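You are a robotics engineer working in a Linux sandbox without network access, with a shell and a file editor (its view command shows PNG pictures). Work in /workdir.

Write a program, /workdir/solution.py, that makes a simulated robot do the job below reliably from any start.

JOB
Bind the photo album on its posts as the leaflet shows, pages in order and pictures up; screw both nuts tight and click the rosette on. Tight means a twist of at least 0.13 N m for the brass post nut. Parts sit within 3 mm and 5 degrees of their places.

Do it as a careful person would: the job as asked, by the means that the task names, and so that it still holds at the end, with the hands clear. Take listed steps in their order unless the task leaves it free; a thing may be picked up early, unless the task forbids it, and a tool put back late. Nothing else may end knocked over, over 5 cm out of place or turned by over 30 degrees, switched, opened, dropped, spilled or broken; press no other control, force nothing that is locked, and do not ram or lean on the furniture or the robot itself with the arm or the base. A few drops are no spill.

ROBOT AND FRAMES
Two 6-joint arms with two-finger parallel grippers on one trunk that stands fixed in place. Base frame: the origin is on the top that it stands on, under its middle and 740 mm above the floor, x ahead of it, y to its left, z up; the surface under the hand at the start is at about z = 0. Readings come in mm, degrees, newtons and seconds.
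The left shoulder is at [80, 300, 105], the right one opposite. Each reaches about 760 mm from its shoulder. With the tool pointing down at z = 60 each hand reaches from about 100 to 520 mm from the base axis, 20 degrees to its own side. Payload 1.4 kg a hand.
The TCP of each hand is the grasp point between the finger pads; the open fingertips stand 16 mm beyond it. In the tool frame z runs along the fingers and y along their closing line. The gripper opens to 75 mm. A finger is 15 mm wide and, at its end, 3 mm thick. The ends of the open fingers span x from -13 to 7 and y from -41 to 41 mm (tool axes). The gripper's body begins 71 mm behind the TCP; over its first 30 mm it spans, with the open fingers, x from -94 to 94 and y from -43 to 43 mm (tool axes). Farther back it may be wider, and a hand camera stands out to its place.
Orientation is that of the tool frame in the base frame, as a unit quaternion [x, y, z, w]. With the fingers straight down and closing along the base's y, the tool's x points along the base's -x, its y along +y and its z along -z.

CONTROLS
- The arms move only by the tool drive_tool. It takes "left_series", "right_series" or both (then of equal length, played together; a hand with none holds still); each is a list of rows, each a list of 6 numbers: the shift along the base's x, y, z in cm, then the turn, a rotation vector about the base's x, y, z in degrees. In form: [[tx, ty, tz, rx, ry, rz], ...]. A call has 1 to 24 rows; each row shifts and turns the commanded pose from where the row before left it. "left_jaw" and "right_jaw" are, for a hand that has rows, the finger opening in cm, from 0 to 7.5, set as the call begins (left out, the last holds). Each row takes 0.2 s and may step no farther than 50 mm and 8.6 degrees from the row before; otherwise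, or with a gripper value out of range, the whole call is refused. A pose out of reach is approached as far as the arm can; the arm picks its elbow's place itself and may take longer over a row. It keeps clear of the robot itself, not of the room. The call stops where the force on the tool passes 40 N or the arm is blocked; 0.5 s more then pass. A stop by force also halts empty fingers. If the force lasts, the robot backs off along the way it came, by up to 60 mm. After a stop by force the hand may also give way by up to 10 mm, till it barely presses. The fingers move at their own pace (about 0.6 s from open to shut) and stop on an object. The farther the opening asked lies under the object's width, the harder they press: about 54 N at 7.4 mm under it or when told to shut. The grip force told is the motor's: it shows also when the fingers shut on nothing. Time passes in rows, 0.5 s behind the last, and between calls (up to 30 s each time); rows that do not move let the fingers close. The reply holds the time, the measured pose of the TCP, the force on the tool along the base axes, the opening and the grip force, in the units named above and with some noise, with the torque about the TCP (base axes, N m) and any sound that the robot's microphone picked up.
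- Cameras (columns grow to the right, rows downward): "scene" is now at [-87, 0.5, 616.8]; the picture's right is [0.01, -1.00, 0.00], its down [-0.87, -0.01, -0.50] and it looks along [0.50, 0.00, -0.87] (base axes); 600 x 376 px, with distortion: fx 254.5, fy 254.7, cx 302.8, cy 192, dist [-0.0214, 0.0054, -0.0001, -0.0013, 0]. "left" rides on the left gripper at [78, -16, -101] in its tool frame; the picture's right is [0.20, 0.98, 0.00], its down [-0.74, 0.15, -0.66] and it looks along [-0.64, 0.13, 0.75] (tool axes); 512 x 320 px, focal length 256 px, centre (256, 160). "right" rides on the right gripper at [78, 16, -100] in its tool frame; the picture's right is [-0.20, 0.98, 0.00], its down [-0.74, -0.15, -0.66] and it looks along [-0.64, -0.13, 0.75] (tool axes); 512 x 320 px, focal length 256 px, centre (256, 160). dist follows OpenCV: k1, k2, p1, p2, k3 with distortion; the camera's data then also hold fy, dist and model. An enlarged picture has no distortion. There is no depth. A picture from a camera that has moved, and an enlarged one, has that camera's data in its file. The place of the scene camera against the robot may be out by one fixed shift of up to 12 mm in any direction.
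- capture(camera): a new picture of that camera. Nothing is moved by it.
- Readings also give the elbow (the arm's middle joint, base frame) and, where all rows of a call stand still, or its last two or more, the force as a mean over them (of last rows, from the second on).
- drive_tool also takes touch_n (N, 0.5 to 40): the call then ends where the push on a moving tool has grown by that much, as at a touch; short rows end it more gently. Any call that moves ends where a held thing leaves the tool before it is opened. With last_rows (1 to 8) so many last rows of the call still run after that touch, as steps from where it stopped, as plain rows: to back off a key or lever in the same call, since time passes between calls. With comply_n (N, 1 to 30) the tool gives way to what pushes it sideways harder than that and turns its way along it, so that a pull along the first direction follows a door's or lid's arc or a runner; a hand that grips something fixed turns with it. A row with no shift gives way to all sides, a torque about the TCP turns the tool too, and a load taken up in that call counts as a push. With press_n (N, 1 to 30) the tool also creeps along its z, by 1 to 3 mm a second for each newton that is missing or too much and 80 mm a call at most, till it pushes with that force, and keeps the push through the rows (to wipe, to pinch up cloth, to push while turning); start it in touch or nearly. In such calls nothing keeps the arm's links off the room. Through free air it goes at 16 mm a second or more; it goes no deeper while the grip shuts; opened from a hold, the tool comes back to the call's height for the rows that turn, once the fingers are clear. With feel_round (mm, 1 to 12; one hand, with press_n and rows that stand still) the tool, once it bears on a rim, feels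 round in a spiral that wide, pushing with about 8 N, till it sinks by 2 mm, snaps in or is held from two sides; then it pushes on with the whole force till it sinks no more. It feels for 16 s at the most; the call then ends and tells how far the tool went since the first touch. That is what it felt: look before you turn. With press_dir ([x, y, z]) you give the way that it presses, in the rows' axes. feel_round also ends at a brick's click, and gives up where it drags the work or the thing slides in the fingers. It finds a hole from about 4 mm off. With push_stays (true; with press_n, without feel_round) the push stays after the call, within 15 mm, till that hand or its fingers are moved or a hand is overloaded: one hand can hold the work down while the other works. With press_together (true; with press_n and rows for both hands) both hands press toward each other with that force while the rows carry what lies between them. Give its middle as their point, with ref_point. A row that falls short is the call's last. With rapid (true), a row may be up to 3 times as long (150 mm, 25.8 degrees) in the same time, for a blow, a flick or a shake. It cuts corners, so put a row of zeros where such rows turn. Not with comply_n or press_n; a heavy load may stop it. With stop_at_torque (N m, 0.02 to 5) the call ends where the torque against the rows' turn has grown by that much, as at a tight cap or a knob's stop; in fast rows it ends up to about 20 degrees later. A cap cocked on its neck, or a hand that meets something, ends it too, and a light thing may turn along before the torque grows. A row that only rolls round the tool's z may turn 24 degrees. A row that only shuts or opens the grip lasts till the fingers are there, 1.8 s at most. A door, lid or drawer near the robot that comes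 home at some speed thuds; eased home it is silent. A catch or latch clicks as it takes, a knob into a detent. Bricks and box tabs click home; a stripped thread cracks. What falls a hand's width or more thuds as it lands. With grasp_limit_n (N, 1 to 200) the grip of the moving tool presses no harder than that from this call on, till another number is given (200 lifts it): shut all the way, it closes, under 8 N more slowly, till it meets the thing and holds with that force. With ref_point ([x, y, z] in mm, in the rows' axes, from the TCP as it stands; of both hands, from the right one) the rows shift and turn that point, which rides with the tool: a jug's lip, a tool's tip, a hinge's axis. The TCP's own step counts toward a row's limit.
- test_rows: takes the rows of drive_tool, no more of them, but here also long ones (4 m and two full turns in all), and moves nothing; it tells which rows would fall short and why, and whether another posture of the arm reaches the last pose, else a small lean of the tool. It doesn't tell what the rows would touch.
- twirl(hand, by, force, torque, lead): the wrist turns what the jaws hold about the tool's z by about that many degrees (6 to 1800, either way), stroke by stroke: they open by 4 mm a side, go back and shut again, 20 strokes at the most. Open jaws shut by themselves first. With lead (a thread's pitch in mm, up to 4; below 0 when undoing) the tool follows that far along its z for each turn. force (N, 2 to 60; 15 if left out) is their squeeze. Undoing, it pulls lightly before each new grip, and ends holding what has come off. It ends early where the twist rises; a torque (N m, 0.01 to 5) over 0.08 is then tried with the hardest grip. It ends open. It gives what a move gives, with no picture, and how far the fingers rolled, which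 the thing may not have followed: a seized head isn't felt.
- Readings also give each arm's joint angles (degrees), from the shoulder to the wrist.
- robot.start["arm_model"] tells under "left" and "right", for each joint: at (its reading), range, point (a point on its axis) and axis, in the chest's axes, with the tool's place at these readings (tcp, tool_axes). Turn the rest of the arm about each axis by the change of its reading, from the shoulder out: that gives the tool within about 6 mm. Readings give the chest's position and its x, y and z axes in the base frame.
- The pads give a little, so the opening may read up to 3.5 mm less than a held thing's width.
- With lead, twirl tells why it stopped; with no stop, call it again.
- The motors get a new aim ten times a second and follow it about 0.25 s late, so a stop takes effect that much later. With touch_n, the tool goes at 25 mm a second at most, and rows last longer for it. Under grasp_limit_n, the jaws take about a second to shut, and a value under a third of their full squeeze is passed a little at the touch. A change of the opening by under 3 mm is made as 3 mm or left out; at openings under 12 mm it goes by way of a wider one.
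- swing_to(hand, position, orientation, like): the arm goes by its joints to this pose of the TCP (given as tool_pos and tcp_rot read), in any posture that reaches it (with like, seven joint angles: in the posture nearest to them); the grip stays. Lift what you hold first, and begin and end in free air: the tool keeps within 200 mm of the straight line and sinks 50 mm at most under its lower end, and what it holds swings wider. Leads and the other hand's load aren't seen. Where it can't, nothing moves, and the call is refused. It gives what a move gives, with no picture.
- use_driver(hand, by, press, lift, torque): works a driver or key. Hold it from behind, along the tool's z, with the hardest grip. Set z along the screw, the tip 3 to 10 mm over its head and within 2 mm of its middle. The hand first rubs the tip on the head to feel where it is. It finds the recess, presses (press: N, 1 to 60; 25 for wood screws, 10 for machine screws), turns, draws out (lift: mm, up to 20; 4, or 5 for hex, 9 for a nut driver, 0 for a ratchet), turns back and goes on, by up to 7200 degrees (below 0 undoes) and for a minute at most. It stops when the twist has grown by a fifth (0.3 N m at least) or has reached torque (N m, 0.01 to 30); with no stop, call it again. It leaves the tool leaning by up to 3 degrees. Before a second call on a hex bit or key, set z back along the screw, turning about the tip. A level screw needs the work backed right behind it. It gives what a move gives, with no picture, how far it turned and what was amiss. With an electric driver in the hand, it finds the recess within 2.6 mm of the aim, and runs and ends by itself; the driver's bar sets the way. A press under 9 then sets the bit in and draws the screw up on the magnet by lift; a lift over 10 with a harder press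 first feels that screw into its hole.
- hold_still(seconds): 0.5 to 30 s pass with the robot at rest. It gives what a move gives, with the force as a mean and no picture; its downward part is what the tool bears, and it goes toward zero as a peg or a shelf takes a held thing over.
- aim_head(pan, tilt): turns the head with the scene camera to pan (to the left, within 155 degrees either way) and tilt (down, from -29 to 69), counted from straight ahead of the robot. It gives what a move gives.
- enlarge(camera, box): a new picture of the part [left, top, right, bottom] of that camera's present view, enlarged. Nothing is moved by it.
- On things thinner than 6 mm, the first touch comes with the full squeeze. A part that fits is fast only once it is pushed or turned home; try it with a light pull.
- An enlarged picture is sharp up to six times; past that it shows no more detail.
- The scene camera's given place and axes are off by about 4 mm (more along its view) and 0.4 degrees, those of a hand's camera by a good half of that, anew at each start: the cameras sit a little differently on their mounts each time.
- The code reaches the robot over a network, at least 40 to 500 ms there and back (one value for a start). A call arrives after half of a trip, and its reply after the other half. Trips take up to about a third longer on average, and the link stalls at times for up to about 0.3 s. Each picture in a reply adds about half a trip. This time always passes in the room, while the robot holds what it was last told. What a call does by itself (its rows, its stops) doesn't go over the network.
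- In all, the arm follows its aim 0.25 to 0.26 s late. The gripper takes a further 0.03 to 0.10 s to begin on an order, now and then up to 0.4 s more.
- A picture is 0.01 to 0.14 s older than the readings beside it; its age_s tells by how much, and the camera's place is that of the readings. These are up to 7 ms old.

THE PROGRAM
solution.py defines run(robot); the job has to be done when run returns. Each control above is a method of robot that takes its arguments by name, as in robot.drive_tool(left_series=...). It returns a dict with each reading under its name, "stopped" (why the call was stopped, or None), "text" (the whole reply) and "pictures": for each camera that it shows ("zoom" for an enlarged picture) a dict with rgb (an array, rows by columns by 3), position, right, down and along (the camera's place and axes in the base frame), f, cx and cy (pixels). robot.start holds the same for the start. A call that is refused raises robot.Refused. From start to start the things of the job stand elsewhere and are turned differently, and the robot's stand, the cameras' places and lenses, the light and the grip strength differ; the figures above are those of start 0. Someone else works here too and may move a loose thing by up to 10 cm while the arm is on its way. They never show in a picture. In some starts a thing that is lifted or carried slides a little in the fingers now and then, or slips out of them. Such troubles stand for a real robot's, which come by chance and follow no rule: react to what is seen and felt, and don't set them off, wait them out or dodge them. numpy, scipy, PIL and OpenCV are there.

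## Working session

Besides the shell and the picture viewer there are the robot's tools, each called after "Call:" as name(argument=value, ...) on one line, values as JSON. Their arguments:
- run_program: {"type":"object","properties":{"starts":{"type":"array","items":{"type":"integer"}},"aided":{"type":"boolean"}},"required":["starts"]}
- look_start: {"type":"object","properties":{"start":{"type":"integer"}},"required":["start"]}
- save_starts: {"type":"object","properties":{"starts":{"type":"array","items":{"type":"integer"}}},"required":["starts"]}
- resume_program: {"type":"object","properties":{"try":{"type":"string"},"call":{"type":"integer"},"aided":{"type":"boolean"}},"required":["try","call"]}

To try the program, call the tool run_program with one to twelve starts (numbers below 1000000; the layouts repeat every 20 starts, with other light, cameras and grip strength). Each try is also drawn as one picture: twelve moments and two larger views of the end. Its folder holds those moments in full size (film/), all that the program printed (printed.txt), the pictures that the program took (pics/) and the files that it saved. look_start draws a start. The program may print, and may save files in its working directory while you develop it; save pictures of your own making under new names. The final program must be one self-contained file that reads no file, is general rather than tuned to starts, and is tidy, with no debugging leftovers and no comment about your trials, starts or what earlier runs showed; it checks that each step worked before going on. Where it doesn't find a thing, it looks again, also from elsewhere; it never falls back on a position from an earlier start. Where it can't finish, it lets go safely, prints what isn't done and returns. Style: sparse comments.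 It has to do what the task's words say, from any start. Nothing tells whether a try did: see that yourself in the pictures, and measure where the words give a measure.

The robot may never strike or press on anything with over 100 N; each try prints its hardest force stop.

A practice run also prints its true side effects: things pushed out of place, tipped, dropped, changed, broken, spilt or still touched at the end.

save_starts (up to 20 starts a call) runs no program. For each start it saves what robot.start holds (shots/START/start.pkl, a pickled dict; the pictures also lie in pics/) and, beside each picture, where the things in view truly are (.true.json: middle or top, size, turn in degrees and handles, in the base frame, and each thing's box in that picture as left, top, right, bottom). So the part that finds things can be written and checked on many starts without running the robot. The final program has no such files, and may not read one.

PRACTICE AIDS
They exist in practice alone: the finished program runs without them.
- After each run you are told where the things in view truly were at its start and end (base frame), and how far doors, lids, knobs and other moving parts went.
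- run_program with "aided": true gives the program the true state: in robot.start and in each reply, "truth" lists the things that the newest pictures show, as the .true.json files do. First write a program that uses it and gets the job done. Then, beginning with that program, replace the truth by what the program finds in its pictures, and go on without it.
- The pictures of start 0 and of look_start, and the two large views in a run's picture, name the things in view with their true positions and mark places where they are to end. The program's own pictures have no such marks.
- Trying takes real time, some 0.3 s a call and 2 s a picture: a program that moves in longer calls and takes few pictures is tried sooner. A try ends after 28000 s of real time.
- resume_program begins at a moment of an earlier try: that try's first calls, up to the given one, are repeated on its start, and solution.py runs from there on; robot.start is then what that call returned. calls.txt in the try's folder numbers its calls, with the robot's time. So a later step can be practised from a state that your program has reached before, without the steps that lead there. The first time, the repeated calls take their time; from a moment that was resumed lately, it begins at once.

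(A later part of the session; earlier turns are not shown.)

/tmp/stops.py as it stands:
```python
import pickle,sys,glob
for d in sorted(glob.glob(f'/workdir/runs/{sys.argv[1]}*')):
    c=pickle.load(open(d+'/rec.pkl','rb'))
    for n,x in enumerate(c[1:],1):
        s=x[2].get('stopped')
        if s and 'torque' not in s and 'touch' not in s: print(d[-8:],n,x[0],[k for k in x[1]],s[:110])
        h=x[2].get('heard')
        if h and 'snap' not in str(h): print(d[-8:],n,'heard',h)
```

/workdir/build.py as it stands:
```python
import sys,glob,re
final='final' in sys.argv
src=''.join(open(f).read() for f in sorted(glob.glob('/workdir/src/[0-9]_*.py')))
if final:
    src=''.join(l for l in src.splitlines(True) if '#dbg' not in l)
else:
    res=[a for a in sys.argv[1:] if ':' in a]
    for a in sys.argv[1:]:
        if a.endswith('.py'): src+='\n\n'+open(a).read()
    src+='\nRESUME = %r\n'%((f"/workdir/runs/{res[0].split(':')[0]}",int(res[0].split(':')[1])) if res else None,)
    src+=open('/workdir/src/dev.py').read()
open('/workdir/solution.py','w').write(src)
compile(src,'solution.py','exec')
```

Call:
resume_program(try="056_start120", call=749, aided=false)

```text
start 120: the program ran to its end; ended at 1453 s after 224 calls; force stops 0; side effects: none; picture: runs/058_start120/film.png
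truly, at the start (base frame, mm): blue album page middle [341.0, 282.0, 23.0], turned -90.0 degrees; brown spacer strip middle [255.0, -108.0, 21.0], turned -90.0 degrees; yellow album page middle [515.0, -108.0, 23.0], turned -90.0 degrees; brown spacer strip middle [305.0, -108.0, 21.0], turned -90.0 degrees; pink album page middle [515.0, 282.0, 23.0], turned -90.0 degrees; brown spacer strip middle [355.0, -108.0, 21.0], turned -90.0 degrees; green album page middle [254.0, 282.0, 23.0], turned -90.0 degrees; brown spacer strip middle [455.0, 87.0, 21.0], turned -90.0 degrees; orange album page middle [428.0, -108.0, 23.0], turned -90.0 degrees; brown spacer strip middle [505.0, 87.0, 21.0], turned -90.0 degrees; teal front cover middle [428.0, 282.0, 24.0], turned -90.0 degrees; brass post nut middle [187.0, 244.0, 10.0], turned -90.0 degrees; brass post nut middle [143.0, 143.0, 7.0], turned 139.0 degrees; red rosette stud middle [239.0, 66.0, 15.0], turned -153.0 degrees; letter e block middle [418.0, -282.0, 21.0], turned -93.0 degrees; heart block middle [344.0, -282.0, 21.0], turned -89.0 degrees
truly, at the end (base frame, mm): blue album page middle [350.0, 87.0, 17.0], turned -90.0 degrees; brown spacer strip middle [369.0, 87.0, 19.0], turned -91.0 degrees; yellow album page middle [351.0, 87.0, 24.0], turned -91.0 degrees; brown spacer strip middle [371.0, 87.0, 26.0], turned -91.0 degrees; pink album page middle [350.0, 88.0, 31.0], turned -91.0 degrees; brown spacer strip middle [370.0, 87.0, 33.0], turned -91.0 degrees; green album page middle [350.0, 88.0, 38.0], turned -91.0 degrees; brown spacer strip middle [370.0, 88.0, 40.0], turned -91.0 degrees; orange album page middle [350.0, 88.0, 45.0], turned -91.0 degrees; brown spacer strip middle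 [370.0, 87.0, 47.0], turned -91.0 degrees; teal front cover middle [350.0, 87.0, 54.0], turned -91.0 degrees; brass post nut middle [228.0, -14.0, 16.0], turned -133.0 degrees; brass post nut middle [370.0, 37.0, 61.0], turned 28.0 degrees; red rosette stud middle [239.0, 66.0, 15.0], turned -153.0 degrees; letter o block middle [270.0, -357.0, 21.0], turned -96.0 degrees; red ribbon spool middle [254.0, 439.0, 32.0], turned 0.0 degrees
 (31, 0.41)
[968 1442s 2514r] set down [-2.1   0.91 -1.04  0.06  0.14 -0.15] [ 2.4 -0.3  5.4]
[971 1446s 2528r] short left 9.26 1.31 [ 0.   0.8 -1.2]
 real 526s
```

```bash
cd /workdir; grep -E "plan|PLAC|cannot|gripped|at grip|set down|Trouble|round |holds|reply" runs/058_start120/log.txt | sed 's/np.float64//g;s/np.int64//g' | cut -c1-175
```

```text
[756 1061s 2014r] plan nut [190.87 245.47  10.2 ] [-1.   -0.05 -0.  ] left ((3.0, 0, 0), 2.4, 0, (0), np.False_) 7 (array([266.23, 139.88,  32.1 ]), 240.0)
[758 1067s 2021r]    round nut [192.06 245.57  10.55] [-0.99  0.    0.1 ] (60, 0.66) 151.25
[760 1073s 2030r]    round nut [191.62 245.48  11.39] [-0.99 -0.    0.1 ] (59, 0.63) 153.88
[762 1082s 2035r] at grip [ 0.17 -0.34  0.1   0.09 -0.03 -0.2 ] [1.2 0.9 1.2]
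[763 1084s 2037r] gripped nut 19.4 [-1.3  0.9  0.5]
[766 1087s 2041r] holds 19.4 [-2.07  0.38 13.75] [ 0.62  0.53 -0.38  0.13 -4.25  0.9 ] (49, 0.64)
[772 1099s 2054r] set down [-0.18 -0.44  1.28  0.04  0.1  -0.28] [ 1.2 -2.3  7.5]
[779 1110s 2065r]    round nut [266.41 138.22  16.08] [ 0.54  0.84 -0.  ] (36, 0.68) 160.25
[780 1110s 2066r] PLACING (-47, -65, 90) ((-33.0, -48, 0), 0.67, 90, -48, False)
[783 1116s 2070r]    round nut [264.01 138.27  20.68] [ 0.54  0.84 -0.  ] (47, 0.6) 122.32
[785 1121s 2073r] at grip [-0.08 -0.72 -0.46 -0.11 -0.11 -0.03] [0.1 0.3 1.4]
[786 1123s 2078r] gripped nut 13.9 [ 0.4 -1.5 -0.1]
[794 1134s 2103r] set down [-1.87  2.3   0.06  0.22 -0.1   0.34] [-0.9  1.3  3. ]
[801 1145s 2115r]    round nut [309.71  27.16  14.53] [-0.1   0.99  0.1 ] (27, 0.39) 128.31
[803 1145s 2118r] plan nut [306.38  27.07  19.64] [-0.1   0.99  0.1 ] left ((366.0, -48, 0), 1.47, 90, -48, False) 7 (array([235.44, 147.3 ,  27.75]), 240.0)
[806 1155s 2126r]    round nut [305.2   26.98  21.09] [-0.    0.99 -0.1 ] (47, 0.57) 139.73
[808 1161s 2130r] PLACING (0, 94, 0) ((0.0, -48, 0), 0, 90, -48, False)
[811 1164s 2137r]    round nut [304.96  27.94  20.86] [-0.    0.99 -0.1 ] (40, 0.49) 127.98
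[813 1173s 2141r] at grip [-0.53 -0.33 -0.42  0.03 -0.14  0.01] [ 0.6 -0.2  1.5]
[814 1175s 2144r] gripped nut 13.9 [1.  0.5 0.1]
[822 1189s 2179r] set down [-0.73 -0.84  0.63 -0.68  0.04 -0.16] [-2.9  1.8  5.3]
[828 1199s 2194r]    round nut [359.9  224.82  13.22] [ 0.98  0.1  -0.14] (33, 0.63) 166.58
[830 1199s 2200r] plan nut [355.2  222.61  19.62] [ 0.98  0.1  -0.14] left ((6.0, 0, 0), 6.38, 0, (-8), np.False_) 7 (array([267.4 , 141.9 ,  35.71]), 240.0)
[832 1207s 2206r]    round nut [356.05 222.01  21.12] [ 1. -0. -0.] (43, 0.61) 147.59
[834 1214s 2216r]    round nut [355.3  221.33  21.48] [ 1. -0. -0.] (40, 0.57) 162.75
[836 1224s 2222r] at grip [-0.38 -0.04  0.12  0.04 -0.39  0.  ] [ 4.  -0.6  5.5]
[837 1226s 2231r] gripped nut 19.4 [2.2 0.2 3.1]
[840 1229s 2237r] holds 19.4 [-2.4  -0.32 17.28] [ 0.43 -0.3  -0.39  0.06 -0.12  0.46] (30, 0.48)
[846 1241s 2252r]    reply left stopped in row 5 (left hand): the force on the tool changed by as much as was asked; the commanded pose now lies on the row's line, as far alon
[846 1241s 2252r] set down [ 0.5   1.54  2.9  -0.03  0.09 -0.05] [-0.4  0.6  0.6]
[852 1250s 2262r]    round nut [267.22 135.6   15.2 ] [-0.54 -0.84  0.  ] (54, 0.74) 160.16
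[853 1250s 2263r] PLACING (47, 30, 90) ((-33.0, -12, 0), 0, 90, -12, False)
[855 1255s 2266r]    round nut [265.4  135.58  20.3 ] [-0.54 -0.84 -0.  ] (46, 0.49) 130.5
[857 1258s 2269r]    round nut [265.26 136.47  20.78] [-0.54 -0.84 -0.  ] (40, 0.48) 124.52
[862 1266s 2274r] at grip [ 0.56 -0.57 -0.47 -0.31 -0.38 -0.01] [ 2.2 -1.7 -0.3]
[863 1269s 2279r] gripped nut 13.9 [ 0.  -0.2  0.2]
[871 1280s 2306r] set down [ 1.47  0.32  1.48  0.29  0.29 -0.05] [ 3.3 -0.9  8.1]
[878 1290s 2323r]    round nut [429.27 117.24  13.29] [ 0.05 -1.   -0.  ] (30, 0.5) 117.32
[880 1290s 2326r] plan nut [424.24 116.25  19.23] [ 0.05 -1.   -0.  ] left ((-87.0, -12, 0), 0, 0, (-12), np.False_) 7 (array([267.24, 141.62,  29.83]), 240.0)
[882 1298s 2330r]    round nut [423.33 116.17  19.67] [ 0.05 -1.   -0.  ] (51, 0.64) 170.26
[884 1301s 2333r]    round nut [423.03 116.54  21.08] [ 0.05 -1.   -0.  ] (50, 0.68) 170.72
[886 1306s 2335r] at grip [-0.87 -0.12 -0.42 -0.18  0.05 -0.18] [-0.2  1.5 -0.2]
[887 1308s 2339r] gripped nut 19.4 [ 1.  -0.9  0.1]
[890 1311s 2344r] holds 19.4 [-1.75  0.44 12.01] [ 0.54 -1.92 -0.72  0.2  -0.15  0.01] (37, 0.64)
[896 1319s 2356r]    reply left stopped in row 5 (left hand): the force on the tool changed by as much as was asked; the commanded pose now lies on the row's line, as far alon
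[896 1319s 2356r] set down [-0.45  1.38  1.93 -0.04 -0.21 -0.14] [-0.6 -0.3  1.6]
[902 1329s 2365r]    round nut [264.98 139.49  14.68] [-0.54 -0.84  0.  ] (56, 0.77) 159.77
[903 1329s 2366r] PLACING (-47, 50, 65) ((-33.0, -48, 0), 0.67, 90, -48, False)
[906 1336s 2370r]    round nut [259.85 140.8   20.13] [-0.45 -0.89 -0.  ] (50, 0.5) 111.26
[910 1343s 2374r] at grip [-0.35 -0.42 -0.11 -0.22 -0.07 -0.29] [ 0.1  0.8 -0.4]
[911 1345s 2378r] gripped nut 13.7 [-0.6  0.5  0. ]
[919 1355s 2401r]    reply left stopped in row 3 (left hand): the force on the tool changed by as much as was asked; the commanded pose now lies on the row's line, as far alon
[919 1355s 2401r] set down [ 1.72 -1.1   4.   -0.12 -0.25  0.15] [-2.9  1.8  0.5]
[926 1364s 2419r]    round nut [250.93 159.32  13.68] [-0.5  -0.87 -0.  ] (45, 0.62) 150.83
[928 1364s 2424r] plan nut [247.85 158.    19.25] [-0.5  -0.87 -0.  ] right ((60.0, -48, 0), 0, 0, (34), np.True_) 7 (array([232.52, -15.79,  29.99]), 300.0)
[931 1375s 2429r]    round nut [249.73 156.98  19.77] [-0.36 -0.93 -0.  ] (76, 0.65) 178.1
[935 1382s 2433r] at grip [-0.32 -0.32 -0.84 -0.37  0.05  0.08] [0.4 0.5 0.3]
[936 1384s 2436r] gripped nut 19.4 [-0.2 -0.4 -0.5]
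[939 1387s 2442r] holds 19.4 [-2.19  0.29 12.01] [ 0.14  0.64 -0.43 -0.43  0.13 -1.04] (43, 0.53)
[945 1399s 2459r] set down [ 0.97 -0.02  1.8   0.95  0.67 -0.34] [ 0.  -0.7  4.2]
[952 1411s 2472r]    round nut [236.57 -13.33  12.81] [0. 0. 1.] (56, 0.71) 186.84
[953 1411s 2479r] plan nut [233.56 -13.05  18.5 ] [0. 0. 1.] left ((45, 0, 0), 0, 0, None, np.True_) 7 True
[955 1420s 2483r]    round nut [236.   -11.21  17.95] [0. 0. 1.] (60, 0.67) 185.33
[957 1423s 2486r]    round nut [236.4  -11.29  18.43] [0. 0. 1.] (64, 0.72) 182.31
[959 1429s 2490r] at grip [ 0.36 -0.18  0.19  0.04  0.04  0.01] [ 0.  -0.4  3.4]
[960 1431s 2499r] gripped nut 20.0 [ 1.2 -0.9  3.2]
[963 1434s 2505r] holds 20.0 [-0.28  0.77  9.96] [-1.78 -0.71  0.63 -0.1  -0.03 -0.19] (31, 0.41)
[968 1442s 2514r] set down [-2.1   0.91 -1.04  0.06  0.14 -0.15] [ 2.4 -0.3  5.4]
```

```bash
cd /workdir; python3 build.py; cp -r src /tmp/src_bak10; rm -rf runs/04[0-9]_* runs/03[0-9]_*; df -h . | tail -1
```

```text
/dev/vda        252G   25G   57G  31% /
```

Call:
run_program(starts=[146,150,153,154,174,160,171,177,164,178], aided=false)

```text
start 146: the program ran to its end; ended at 1026 s after 856 calls; force stops 0; side effects: none; picture: runs/059_start146/film.png
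truly, at the start (base frame, mm): blue album page middle [341.0, 382.0, 23.0], turned -90.0 degrees; brown spacer strip middle [255.0, -8.0, 21.0], turned -90.0 degrees; yellow album page middle [515.0, -8.0, 23.0], turned -90.0 degrees; brown spacer strip middle [305.0, -8.0, 21.0], turned -90.0 degrees; pink album page middle [515.0, 382.0, 23.0], turned -90.0 degrees; brown spacer strip middle [355.0, -8.0, 21.0], turned -90.0 degrees; green album page middle [254.0, 382.0, 23.0], turned -90.0 degrees; brown spacer strip middle [455.0, 187.0, 21.0], turned -90.0 degrees; orange album page middle [428.0, -8.0, 23.0], turned -90.0 degrees; brown spacer strip middle [505.0, 187.0, 21.0], turned -90.0 degrees; teal front cover middle [428.0, 382.0, 24.0], turned -90.0 degrees; brass post nut middle [91.0, 82.0, 7.0], turned 12.0 degrees; brass post nut middle [239.0, 256.0, 16.0], turned 104.0 degrees; red rosette stud middle [175.0, 58.0, 6.0], turned 102.0 degrees; letter w block middle [418.0, -257.0, 21.0], turned -91.0 degrees; letter t block middle [344.0, -257.0, 21.0], turned -87.0 degrees
truly, at the end (base frame, mm): blue album page middle [350.0, 188.0, 17.0], turned -91.0 degrees; yellow album page middle [350.0, 188.0, 24.0], turned -91.0 degrees; pink album page middle [349.0, 188.0, 31.0], turned -91.0 degrees; green album page middle [350.0, 188.0, 38.0], turned -91.0 degrees; brown spacer strip middle [369.0, 188.0, 40.0], turned -91.0 degrees; orange album page middle [350.0, 188.0, 45.0], turned -91.0 degrees; brown spacer strip middle [370.0, 188.0, 47.0], turned -91.0 degrees; teal front cover middle [350.0, 188.0, 54.0], turned -90.0 degrees; brass post nut middle [370.0, 138.0, 61.0], turned -84.0 degrees; brass post nut middle [371.0, 238.0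, 61.0], turned -40.0 degrees; red rosette stud middle [342.0, 188.0, 60.0], turned 165.0 degrees; iron chase middle [350.0, -417.0, 17.0], turned -90.0 degrees; letter o block middle [270.0, -257.0, 21.0], turned -96.0 degrees; letter t block middle [344.0, -257.0, 21.0], turned -87.0 degrees; green project board middle [380.0, -417.0, 9.0], turned -90.0 degrees; red ribbon spool middle [254.0, 539.0, 32.0], turned 0.0 degrees
.9 14.3]
[849 1012s 1811r]    slid [-0.17  0.04  0.01]
[849 1012s 1811r] depth [-0.11 -0.02 -5.73] (48, 0.63) [48, 48, 48, 48] []
The album is bound.
 real 1817s

start 150: the program ran to its end; ended at 1339 s after 1037 calls; force stops 0; side effects: none; picture: runs/059_start150/film.png
truly, at the start (base frame, mm): blue album page middle [341.0, 482.0, 23.0], turned -90.0 degrees; brown spacer strip middle [255.0, 92.0, 21.0], turned -90.0 degrees; yellow album page middle [515.0, 92.0, 23.0], turned -90.0 degrees; brown spacer strip middle [305.0, 92.0, 21.0], turned -90.0 degrees; pink album page middle [515.0, 482.0, 23.0], turned -90.0 degrees; brown spacer strip middle [355.0, 92.0, 21.0], turned -90.0 degrees; green album page middle [254.0, 482.0, 23.0], turned -90.0 degrees; brown spacer strip middle [455.0, 287.0, 21.0], turned -90.0 degrees; orange album page middle [428.0, 92.0, 23.0], turned -90.0 degrees; brown spacer strip middle [505.0, 287.0, 21.0], turned -90.0 degrees; teal front cover middle [428.0, 482.0, 24.0], turned -90.0 degrees; brass post nut middle [74.0, 446.0, 7.0], turned -21.0 degrees; brass post nut middle [298.0, 345.0, 16.0], turned -178.0 degrees; red rosette stud middle [291.0, 289.0, 15.0], turned 30.0 degrees; iron chase middle [350.0, -317.0, 17.0], turned -90.0 degrees; green project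 board middle [380.0, -317.0, 9.0], turned -90.0 degrees
truly, at the end (base frame, mm): blue album page middle [351.0, 287.0, 17.0], turned -90.0 degrees; yellow album page middle [350.0, 288.0, 24.0], turned -90.0 degrees; pink album page middle [350.0, 288.0, 31.0], turned -90.0 degrees; green album page middle [351.0, 288.0, 38.0], turned -90.0 degrees; brown spacer strip middle [370.0, 288.0, 40.0], turned -90.0 degrees; orange album page middle [351.0, 288.0, 45.0], turned -90.0 degrees; brown spacer strip middle [370.0, 288.0, 47.0], turned -90.0 degrees; teal front cover middle [350.0, 287.0, 54.0], turned -90.0 degrees; brass post nut middle [371.0, 338.0, 61.0], turned 75.0 degrees; brass post nut middle [370.0, 238.0, 61.0], turned 27.0 degrees; red rosette stud middle [342.0, 287.0, 60.0], turned -75.0 degrees; iron chase middle [350.0, -317.0, 17.0], turned -90.0 degrees; teal back cover middle [350.0, 288.0, 37.0], turned -90.0 degrees; green project board middle [380.0, -317.0, 9.0], turned -90.0 degrees; grey project board middle [380.0, 287.0, 10.0], turned -90.0 degrees; wooden spacing bar middle [485.0, -317.0, 23.0], turned -90.0 degrees
 17.9]
[1029 1324s 2340r]    slid [-0.26 -0.01  0.01]
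[1029 1324s 2340r] depth [-0.13 -0.02 -5.75] (48, 0.62) [48, 48, 48, 48] []
The album is bound.
 real 2347s

start 153: the program ran to its end; ended at 1162 s after 948 calls; force stops 0; side effects: none; picture: runs/059_start153/film.png
truly, at the start (base frame, mm): blue album page middle [341.0, 282.0, 23.0], turned -90.0 degrees; brown spacer strip middle [255.0, -108.0, 21.0], turned -90.0 degrees; yellow album page middle [515.0, -108.0, 23.0], turned -90.0 degrees; brown spacer strip middle [305.0, -108.0, 21.0], turned -90.0 degrees; pink album page middle [515.0, 282.0, 23.0], turned -90.0 degrees; brown spacer strip middle [355.0, -108.0, 21.0], turned -90.0 degrees; green album page middle [254.0, 282.0, 23.0], turned -90.0 degrees; brown spacer strip middle [455.0, 87.0, 21.0], turned -90.0 degrees; orange album page middle [428.0, -108.0, 23.0], turned -90.0 degrees; brown spacer strip middle [505.0, 87.0, 21.0], turned -90.0 degrees; teal front cover middle [428.0, 282.0, 24.0], turned -90.0 degrees; brass post nut middle [272.0, 76.0, 16.0], turned 33.0 degrees; brass post nut middle [177.0, 243.0, 7.0], turned -30.0 degrees; red rosette stud middle [75.0, -105.0, 6.0], turned 173.0 degrees; letter e block middle [418.0, -282.0, 21.0], turned -93.0 degrees; heart block middle [344.0, -282.0, 21.0], turned -89.0 degrees
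truly, at the end (base frame, mm): blue album page middle [351.0, 87.0, 17.0], turned -89.0 degrees; yellow album page middle [350.0, 87.0, 24.0], turned -89.0 degrees; pink album page middle [350.0, 87.0, 31.0], turned -90.0 degrees; green album page middle [350.0, 88.0, 38.0], turned -89.0 degrees; brown spacer strip middle [370.0, 87.0, 40.0], turned -89.0 degrees; orange album page middle [350.0, 88.0, 45.0], turned -89.0 degrees; brown spacer strip middle [370.0, 88.0, 47.0], turned -89.0 degrees; teal front cover middle [351.0, 88.0, 54.0], turned -89.0 degrees; brass post nut middle [370.0, 138.0, 61.0], turned 26.0 degrees; brass post nut middle [371.0, 38.0, 61.0], turned 169.0 degrees; red rosette stud middle [343.0, 87.0, 60.0], turned 44.0 degrees; letter o block middle [270.0, -357.0, 21.0], turned -96.0 degrees; red ribbon spool middle [254.0, 439.0, 32.0], turned 0.0 degrees; letter t block middle [344.0, -357.0, 21.0], turned -87.0 degrees; letter k block middle [270.0, -282.0, 21.0], turned -85.0 degrees; pink ribbon spool middle [254.0, 495.0, 32.0], turned 0.0 degrees
  0.1 16.7]
[941 1148s 1980r]    slid [0.17 0.53 0.02]
[941 1148s 1980r] depth [ 0.1  -0.04 -5.8 ] (49, 0.64) [48, 48, 49, 49] []
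The album is bound.
 real 1987s

start 154: the program ran to its end; ended at 1300 s after 1086 calls; force stops 0; side effects: none; picture: runs/059_start154/film.png
truly, at the start (base frame, mm): blue album page middle [341.0, 332.0, 23.0], turned -90.0 degrees; brown spacer strip middle [255.0, -58.0, 21.0], turned -90.0 degrees; yellow album page middle [515.0, -58.0, 23.0], turned -90.0 degrees; brown spacer strip middle [305.0, -58.0, 21.0], turned -90.0 degrees; pink album page middle [515.0, 332.0, 23.0], turned -90.0 degrees; brown spacer strip middle [355.0, -58.0, 21.0], turned -90.0 degrees; green album page middle [254.0, 332.0, 23.0], turned -90.0 degrees; brown spacer strip middle [455.0, 137.0, 21.0], turned -90.0 degrees; orange album page middle [428.0, -58.0, 23.0], turned -90.0 degrees; brown spacer strip middle [505.0, 137.0, 21.0], turned -90.0 degrees; teal front cover middle [428.0, 332.0, 24.0], turned -90.0 degrees; brass post nut middle [168.0, 292.0, 7.0], turned 41.0 degrees; brass post nut middle [250.0, 234.0, 16.0], turned -1.0 degrees; red rosette stud middle [115.0, 108.0, 6.0], turned 70.0 degrees; letter w block middle [418.0, -307.0, 21.0], turned -91.0 degrees; letter t block middle [344.0, -307.0, 21.0], turned -87.0 degrees
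truly, at the end (base frame, mm): blue album page middle [350.0, 138.0, 17.0], turned -90.0 degrees; brown spacer strip middle [371.0, 138.0, 19.0], turned -90.0 degrees; yellow album page middle [350.0, 138.0, 24.0], turned -90.0 degrees; brown spacer strip middle [370.0, 137.0, 26.0], turned -90.0 degrees; pink album page middle [351.0, 138.0, 31.0], turned -90.0 degrees; brown spacer strip middle [370.0, 138.0, 33.0], turned -90.0 degrees; green album page middle [350.0, 138.0, 38.0], turned -90.0 degrees; brown spacer strip middle [370.0, 138.0, 40.0], turned -90.0 degrees; orange album page middle [350.0, 139.0, 45.0], turned -90.0 degrees; brown spacer strip middle [370.0, 138.0, 47.0], turned -90.0 degrees; teal front cover middle [351.0, 139.0, 54.0], turned -90.0 degrees; brass post nut middle [370.0, 188.0, 61.0], turned 20.0 degrees; brass post nut middle [370.0, 88.0, 61.0], turned -169.0 degrees; red rosette stud middle [343.0, 139.0, 60.0], turned 107.0 degrees; letter o block middle [270.0, -307.0, 21.0], turned -96.0 degrees; letter t block middle [344.0, -307.0, 21.0], turned -87.0 degrees
 17.4]
[1079 1286s 2025r]    slid [-0.18 -0.    0.01]
[1079 1286s 2025r] depth [-0.18  0.03 -5.69] (48, 0.63) [48, 48, 48, 48] []
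The album is bound.
 real 2031s

start 174: the program ran to its end; ended at 1598 s after 1213 calls; force stops 0; side effects: none; picture: runs/059_start174/film.png
truly, at the start (base frame, mm): blue album page middle [341.0, 332.0, 23.0], turned -90.0 degrees; brown spacer strip middle [255.0, -58.0, 21.0], turned -90.0 degrees; yellow album page middle [515.0, -58.0, 23.0], turned -90.0 degrees; brown spacer strip middle [305.0, -58.0, 21.0], turned -90.0 degrees; pink album page middle [515.0, 332.0, 23.0], turned -90.0 degrees; brown spacer strip middle [355.0, -58.0, 21.0], turned -90.0 degrees; green album page middle [254.0, 332.0, 23.0], turned -90.0 degrees; brown spacer strip middle [455.0, 137.0, 21.0], turned -90.0 degrees; orange album page middle [428.0, -58.0, 23.0], turned -90.0 degrees; brown spacer strip middle [505.0, 137.0, 21.0], turned -90.0 degrees; teal front cover middle [428.0, 332.0, 24.0], turned -90.0 degrees; brass post nut middle [168.0, 292.0, 7.0], turned 41.0 degrees; brass post nut middle [250.0, 234.0, 16.0], turned -1.0 degrees; red rosette stud middle [115.0, 108.0, 6.0], turned 70.0 degrees; letter w block middle [418.0, -307.0, 21.0], turned -91.0 degrees; letter t block middle [344.0, -307.0, 21.0], turned -87.0 degrees
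truly, at the end (base frame, mm): blue album page middle [350.0, 138.0, 17.0], turned -90.0 degrees; brown spacer strip middle [370.0, 137.0, 19.0], turned -90.0 degrees; yellow album page middle [350.0, 139.0, 24.0], turned -91.0 degrees; brown spacer strip middle [370.0, 137.0, 26.0], turned -90.0 degrees; pink album page middle [351.0, 138.0, 31.0], turned -90.0 degrees; brown spacer strip middle [370.0, 137.0, 33.0], turned -90.0 degrees; green album page middle [350.0, 138.0, 38.0], turned -90.0 degrees; brown spacer strip middle [370.0, 138.0, 40.0], turned -90.0 degrees; orange album page middle [350.0, 138.0, 45.0], turned -90.0 degrees; brown spacer strip middle [370.0, 139.0, 47.0], turned -90.0 degrees; teal front cover middle [350.0, 138.0, 54.0], turned -90.0 degrees; brass post nut middle [370.0, 88.0, 61.0], turned -160.0 degrees; brass post nut middle [371.0, 188.0, 61.0], turned -156.0 degrees; red rosette stud middle [342.0, 138.0, 60.0], turned 107.0 degrees; letter o block middle [270.0, -307.0, 21.0], turned -96.0 degrees; letter t block middle [344.0, -307.0, 21.0], turned -87.0 degrees
 17.6]
[1206 1584s 2325r]    slid [-0.4   0.22  0.01]
[1206 1584s 2325r] depth [-0.24  0.09 -5.7 ] (48, 0.64) [47, 47, 47, 48] []
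The album is bound.
 real 2331s

start 160: the program ran to its end; ended at 1523 s after 949 calls; force stops 0; side effects: none; picture: runs/059_start160/film.png
truly, at the start (base frame, mm): blue album page middle [341.0, 282.0, 23.0], turned -90.0 degrees; brown spacer strip middle [255.0, -108.0, 21.0], turned -90.0 degrees; yellow album page middle [515.0, -108.0, 23.0], turned -90.0 degrees; brown spacer strip middle [305.0, -108.0, 21.0], turned -90.0 degrees; pink album page middle [515.0, 282.0, 23.0], turned -90.0 degrees; brown spacer strip middle [355.0, -108.0, 21.0], turned -90.0 degrees; green album page middle [254.0, 282.0, 23.0], turned -90.0 degrees; brown spacer strip middle [455.0, 87.0, 21.0], turned -90.0 degrees; orange album page middle [428.0, -108.0, 23.0], turned -90.0 degrees; brown spacer strip middle [505.0, 87.0, 21.0], turned -90.0 degrees; teal front cover middle [428.0, 282.0, 24.0], turned -90.0 degrees; brass post nut middle [187.0, 244.0, 10.0], turned -90.0 degrees; brass post nut middle [143.0, 143.0, 7.0], turned 139.0 degrees; red rosette stud middle [239.0, 66.0, 15.0], turned -153.0 degrees; letter e block middle [418.0, -282.0, 21.0], turned -93.0 degrees; heart block middle [344.0, -282.0, 21.0], turned -89.0 degrees
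truly, at the end (base frame, mm): blue album page middle [350.0, 87.0, 17.0], turned -90.0 degrees; brown spacer strip middle [369.0, 88.0, 19.0], turned -90.0 degrees; yellow album page middle [350.0, 88.0, 24.0], turned -90.0 degrees; pink album page middle [350.0, 88.0, 31.0], turned -91.0 degrees; brown spacer strip middle [369.0, 88.0, 33.0], turned -91.0 degrees; green album page middle [350.0, 88.0, 38.0], turned -90.0 degrees; brown spacer strip middle [370.0, 88.0, 40.0], turned -90.0 degrees; orange album page middle [350.0, 88.0, 45.0], turned -90.0 degrees; brown spacer strip middle [370.0, 88.0, 47.0], turned -90.0 degrees; teal front cover middle [350.0, 88.0, 54.0], turned -91.0 degrees; brass post nut middle [370.0, 138.0, 61.0], turned -173.0 degrees; brass post nut middle [370.0, 38.0, 61.0], turned 31.0 degrees; red rosette stud middle [342.0, 88.0, 60.0], turned 45.0 degrees; letter o block middle [270.0, -357.0, 21.0], turned -96.0 degrees; red ribbon spool middle [254.0, 439.0, 32.0], turned 0.0 degrees; letter t block middle [344.0, -357.0, 21.0], turned -87.0 degrees
.2 15.4]
[942 1506s 2277r]    slid [-0.34  0.46  0.02]
[942 1506s 2277r] depth [-0.17  0.01 -5.85] (49, 0.64) [49, 49, 49, 49] []
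The album is bound.
 real 2286s

start 171: the program ran to its end; ended at 1175 s after 928 calls; force stops 0; side effects: none; picture: runs/059_start171/film.png
truly, at the start (base frame, mm): blue album page middle [341.0, 282.0, 23.0], turned -90.0 degrees; brown spacer strip middle [255.0, -108.0, 21.0], turned -90.0 degrees; yellow album page middle [515.0, -108.0, 23.0], turned -90.0 degrees; brown spacer strip middle [305.0, -108.0, 21.0], turned -90.0 degrees; pink album page middle [515.0, 282.0, 23.0], turned -90.0 degrees; brown spacer strip middle [355.0, -108.0, 21.0], turned -90.0 degrees; green album page middle [254.0, 282.0, 23.0], turned -90.0 degrees; brown spacer strip middle [455.0, 87.0, 21.0], turned -90.0 degrees; orange album page middle [428.0, -108.0, 23.0], turned -90.0 degrees; brown spacer strip middle [505.0, 87.0, 21.0], turned -90.0 degrees; teal front cover middle [428.0, 282.0, 24.0], turned -90.0 degrees; brass post nut middle [187.0, -126.0, 10.0], turned 91.0 degrees; brass post nut middle [277.0, 97.0, 16.0], turned -40.0 degrees; red rosette stud middle [410.0, 146.0, 15.0], turned -8.0 degrees; letter e block middle [418.0, -282.0, 21.0], turned -93.0 degrees; heart block middle [344.0, -282.0, 21.0], turned -89.0 degrees
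truly, at the end (base frame, mm): blue album page middle [350.0, 87.0, 17.0], turned -90.0 degrees; yellow album page middle [351.0, 88.0, 24.0], turned -90.0 degrees; pink album page middle [350.0, 88.0, 31.0], turned -90.0 degrees; green album page middle [350.0, 88.0, 38.0], turned -90.0 degrees; brown spacer strip middle [370.0, 88.0, 40.0], turned -90.0 degrees; orange album page middle [350.0, 87.0, 45.0], turned -90.0 degrees; brown spacer strip middle [370.0, 88.0, 47.0], turned -90.0 degrees; teal front cover middle [350.0, 88.0, 54.0], turned -90.0 degrees; brass post nut middle [370.0, 138.0, 61.0], turned 50.0 degrees; brass post nut middle [370.0, 38.0, 61.0], turned -43.0 degrees; red rosette stud middle [342.0, 88.0, 60.0], turned -137.0 degrees; letter o block middle [270.0, -357.0, 21.0], turned -96.0 degrees; red ribbon spool middle [254.0, 439.0, 32.0], turned 0.0 degrees; letter t block middle [344.0, -357.0, 21.0], turned -87.0 degrees; letter k block middle [270.0, -282.0, 21.0], turned -85.0 degrees; pink ribbon spool middle [254.0, 495.0, 32.0], turned 0.0 degrees
.5 15.2]
[921 1160s 1863r]    slid [-0.38  1.25  0.02]
[921 1160s 1863r] depth [-0.15  0.01 -5.91] (49, 0.64) [49, 49, 49, 49] []
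The album is bound.
 real 1870s

start 177: the program ran to its end; ended at 1438 s after 889 calls; force stops 0; side effects: none; picture: runs/059_start177/film.png
truly, at the start (base frame, mm): blue album page middle [341.0, 282.0, 23.0], turned -90.0 degrees; brown spacer strip middle [255.0, -108.0, 21.0], turned -90.0 degrees; yellow album page middle [515.0, -108.0, 23.0], turned -90.0 degrees; brown spacer strip middle [305.0, -108.0, 21.0], turned -90.0 degrees; pink album page middle [515.0, 282.0, 23.0], turned -90.0 degrees; brown spacer strip middle [355.0, -108.0, 21.0], turned -90.0 degrees; green album page middle [254.0, 282.0, 23.0], turned -90.0 degrees; brown spacer strip middle [455.0, 87.0, 21.0], turned -90.0 degrees; orange album page middle [428.0, -108.0, 23.0], turned -90.0 degrees; brown spacer strip middle [505.0, 87.0, 21.0], turned -90.0 degrees; teal front cover middle [428.0, 282.0, 24.0], turned -90.0 degrees; brass post nut middle [187.0, -99.0, 10.0], turned -88.0 degrees; brass post nut middle [406.0, 128.0, 16.0], turned 126.0 degrees; red rosette stud middle [144.0, 162.0, 6.0], turned 116.0 degrees; letter e block middle [418.0, -282.0, 21.0], turned -93.0 degrees; heart block middle [344.0, -282.0, 21.0], turned -89.0 degrees
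truly, at the end (base frame, mm): blue album page middle [350.0, 88.0, 17.0], turned -91.0 degrees; yellow album page middle [350.0, 88.0, 24.0], turned -90.0 degrees; pink album page middle [350.0, 88.0, 31.0], turned -90.0 degrees; green album page middle [350.0, 89.0, 38.0], turned -90.0 degrees; brown spacer strip middle [371.0, 88.0, 40.0], turned -91.0 degrees; orange album page middle [351.0, 88.0, 45.0], turned -91.0 degrees; brown spacer strip middle [371.0, 89.0, 47.0], turned -91.0 degrees; teal front cover middle [351.0, 89.0, 54.0], turned -91.0 degrees; brass post nut middle [370.0, 38.0, 61.0], turned 20.0 degrees; brass post nut middle [371.0, 138.0, 61.0], turned -67.0 degrees; red rosette stud middle [343.0, 89.0, 60.0], turned 105.0 degrees; letter o block middle [270.0, -357.0, 21.0], turned -96.0 degrees; red ribbon spool middle [254.0, 439.0, 32.0], turned 0.0 degrees; letter t block middle [344.0, -357.0, 21.0], turned -87.0 degrees; letter k block middle [270.0, -282.0, 21.0], turned -85.0 degrees; pink ribbon spool middle [254.0, 495.0, 32.0], turned 0.0 degrees
.9 19.7]
[882 1421s 2100r]    slid [-0.4   0.61  0.01]
[882 1421s 2100r] depth [-0.32  0.07 -5.83] (48, 0.62) [48, 48, 48, 48] []
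The album is bound.
 real 2107s

start 164: the program ran to its end; ended at 1416 s after 974 calls; force stops 0; side effects: none; picture: runs/059_start164/film.png
truly, at the start (base frame, mm): blue album page middle [341.0, 282.0, 23.0], turned -90.0 degrees; brown spacer strip middle [255.0, -108.0, 21.0], turned -90.0 degrees; yellow album page middle [515.0, -108.0, 23.0], turned -90.0 degrees; brown spacer strip middle [305.0, -108.0, 21.0], turned -90.0 degrees; pink album page middle [515.0, 282.0, 23.0], turned -90.0 degrees; brown spacer strip middle [355.0, -108.0, 21.0], turned -90.0 degrees; green album page middle [254.0, 282.0, 23.0], turned -90.0 degrees; brown spacer strip middle [455.0, 87.0, 21.0], turned -90.0 degrees; orange album page middle [428.0, -108.0, 23.0], turned -90.0 degrees; brown spacer strip middle [505.0, 87.0, 21.0], turned -90.0 degrees; teal front cover middle [428.0, 282.0, 24.0], turned -90.0 degrees; brass post nut middle [139.0, -68.0, 7.0], turned -41.0 degrees; brass post nut middle [202.0, -13.0, 16.0], turned 118.0 degrees; red rosette stud middle [195.0, 83.0, 13.0], turned 104.0 degrees; letter e block middle [418.0, -282.0, 21.0], turned -93.0 degrees; heart block middle [344.0, -282.0, 21.0], turned -89.0 degrees
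truly, at the end (base frame, mm): blue album page middle [351.0, 88.0, 17.0], turned -90.0 degrees; yellow album page middle [350.0, 88.0, 24.0], turned -90.0 degrees; pink album page middle [351.0, 87.0, 31.0], turned -90.0 degrees; green album page middle [350.0, 88.0, 38.0], turned -90.0 degrees; brown spacer strip middle [370.0, 89.0, 40.0], turned -90.0 degrees; orange album page middle [350.0, 88.0, 45.0], turned -90.0 degrees; brown spacer strip middle [370.0, 89.0, 47.0], turned -90.0 degrees; teal front cover middle [350.0, 88.0, 54.0], turned -89.0 degrees; brass post nut middle [370.0, 38.0, 61.0], turned 143.0 degrees; brass post nut middle [370.0, 138.0, 61.0], turned 127.0 degrees; red rosette stud middle [342.0, 88.0, 60.0], turned -169.0 degrees; red ribbon spool middle [254.0, 439.0, 32.0], turned 0.0 degrees; letter o block middle [270.0, -357.0, 21.0], turned -96.0 degrees; letter t block middle [344.0, -357.0, 21.0], turned -87.0 degrees; letter k block middle [270.0, -282.0, 21.0], turned -85.0 degrees; pink ribbon spool middle [254.0, 495.0, 32.0], turned 0.0 degrees
.2 14.9]
[967 1401s 2130r]    slid [-0.79 -0.25  0.01]
[967 1401s 2130r] depth [-0.02 -0.03 -5.7 ] (49, 0.64) [49, 49, 49, 49] []
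The album is bound.
 real 2137s

start 178: the program ran to its end; ended at 1539 s after 1062 calls; force stops 0; side effects: none; picture: runs/059_start178/film.png
truly, at the start (base frame, mm): blue album page middle [341.0, 382.0, 23.0], turned -90.0 degrees; brown spacer strip middle [255.0, -8.0, 21.0], turned -90.0 degrees; yellow album page middle [515.0, -8.0, 23.0], turned -90.0 degrees; brown spacer strip middle [305.0, -8.0, 21.0], turned -90.0 degrees; pink album page middle [515.0, 382.0, 23.0], turned -90.0 degrees; brown spacer strip middle [355.0, -8.0, 21.0], turned -90.0 degrees; green album page middle [254.0, 382.0, 23.0], turned -90.0 degrees; brown spacer strip middle [455.0, 187.0, 21.0], turned -90.0 degrees; orange album page middle [428.0, -8.0, 23.0], turned -90.0 degrees; brown spacer strip middle [505.0, 187.0, 21.0], turned -90.0 degrees; teal front cover middle [428.0, 382.0, 24.0], turned -90.0 degrees; brass post nut middle [150.0, 266.0, 7.0], turned -58.0 degrees; brass post nut middle [156.0, -12.0, 7.0], turned 51.0 degrees; letter w block middle [418.0, -257.0, 21.0], turned -91.0 degrees; letter t block middle [344.0, -257.0, 21.0], turned -87.0 degrees; letter n block middle [492.0, -257.0, 21.0], turned -95.0 degrees
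truly, at the end (base frame, mm): blue album page middle [350.0, 188.0, 17.0], turned -90.0 degrees; yellow album page middle [351.0, 187.0, 24.0], turned -90.0 degrees; pink album page middle [351.0, 187.0, 31.0], turned -90.0 degrees; green album page middle [351.0, 187.0, 38.0], turned -90.0 degrees; brown spacer strip middle [371.0, 188.0, 40.0], turned -90.0 degrees; orange album page middle [351.0, 188.0, 45.0], turned -90.0 degrees; brown spacer strip middle [370.0, 188.0, 47.0], turned -90.0 degrees; teal front cover middle [350.0, 188.0, 54.0], turned -90.0 degrees; brass post nut middle [371.0, 238.0, 61.0], turned 126.0 degrees; brass post nut middle [370.0, 138.0, 61.0], turned 68.0 degrees; red rosette stud middle [343.0, 188.0, 60.0], turned 15.0 degrees; iron chase middle [350.0, -417.0, 17.0], turned -90.0 degrees; letter o block middle [270.0, -257.0, 21.0], turned -96.0 degrees; green project board middle [380.0, -417.0, 9.0], turned -90.0 degrees; letter t block middle [344.0, -257.0, 21.0], turned -87.0 degrees; red ribbon spool middle [254.0, 539.0, 32.0], turned 0.0 degrees
 21.3]
[1054 1521s 2254r]    slid [ 0.19 -0.61  0.01]
[1054 1521s 2254r] depth [-0.26  0.02 -5.79] (48, 0.62) [48, 48, 48, 48] []
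The album is bound.
 real 2261s
```

```bash
cd /workdir; for r in runs/059_*; do echo "$r: plans $(grep -c '] plan ' $r/log.txt) caught $(grep -c CAUGHT $r/log.txt) tamp $(grep -c '] tamp' $r/log.txt) $(grep -hE '^Trouble|^While' $r/log.txt | sort | uniq -c)"; done; python3 /tmp/stops.py 059 | cut -c1-150
```

```text
runs/059_start146: plans 3 caught 6 tamp 0 
runs/059_start150: plans 5 caught 10 tamp 3 
runs/059_start153: plans 3 caught 7 tamp 4 
runs/059_start154: plans 25 caught 7 tamp 0       1 Trouble with the cover part: the cover part slipped out of the fingers.
      1 Trouble with the first nut: the nut part slipped out of the fingers.
runs/059_start160: plans 5 caught 6 tamp 0 
runs/059_start164: plans 7 caught 14 tamp 0 
runs/059_start171: plans 4 caught 6 tamp 0 
runs/059_start174: plans 32 caught 5 tamp 1       1 Trouble with the first nut: the fingers do not find the nut on its post.
runs/059_start177: plans 4 caught 5 tamp 0 
runs/059_start178: plans 4 caught 10 tamp 0 
start154 554 drive_tool ['left_series'] stopped in row 4 (left hand): the held thing left the tool; the commanded pose is now the measured one
start154 727 drive_tool ['left_series'] stopped in row 4 (left hand): the held thing left the tool; the commanded pose is now the measured one
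start154 887 drive_tool ['left_series', 'touch_n'] stopped in row 5 (left hand): the force on the tool changed by as much as was asked; the commanded 
start160 758 drive_tool ['left_series', 'touch_n'] stopped in row 6 (left hand): the force on the tool changed by as much as was asked; the commanded 
start164 923 drive_tool ['left_series', 'touch_n'] stopped in row 7 (left hand): the force on the tool changed by as much as was asked; the commanded 
```

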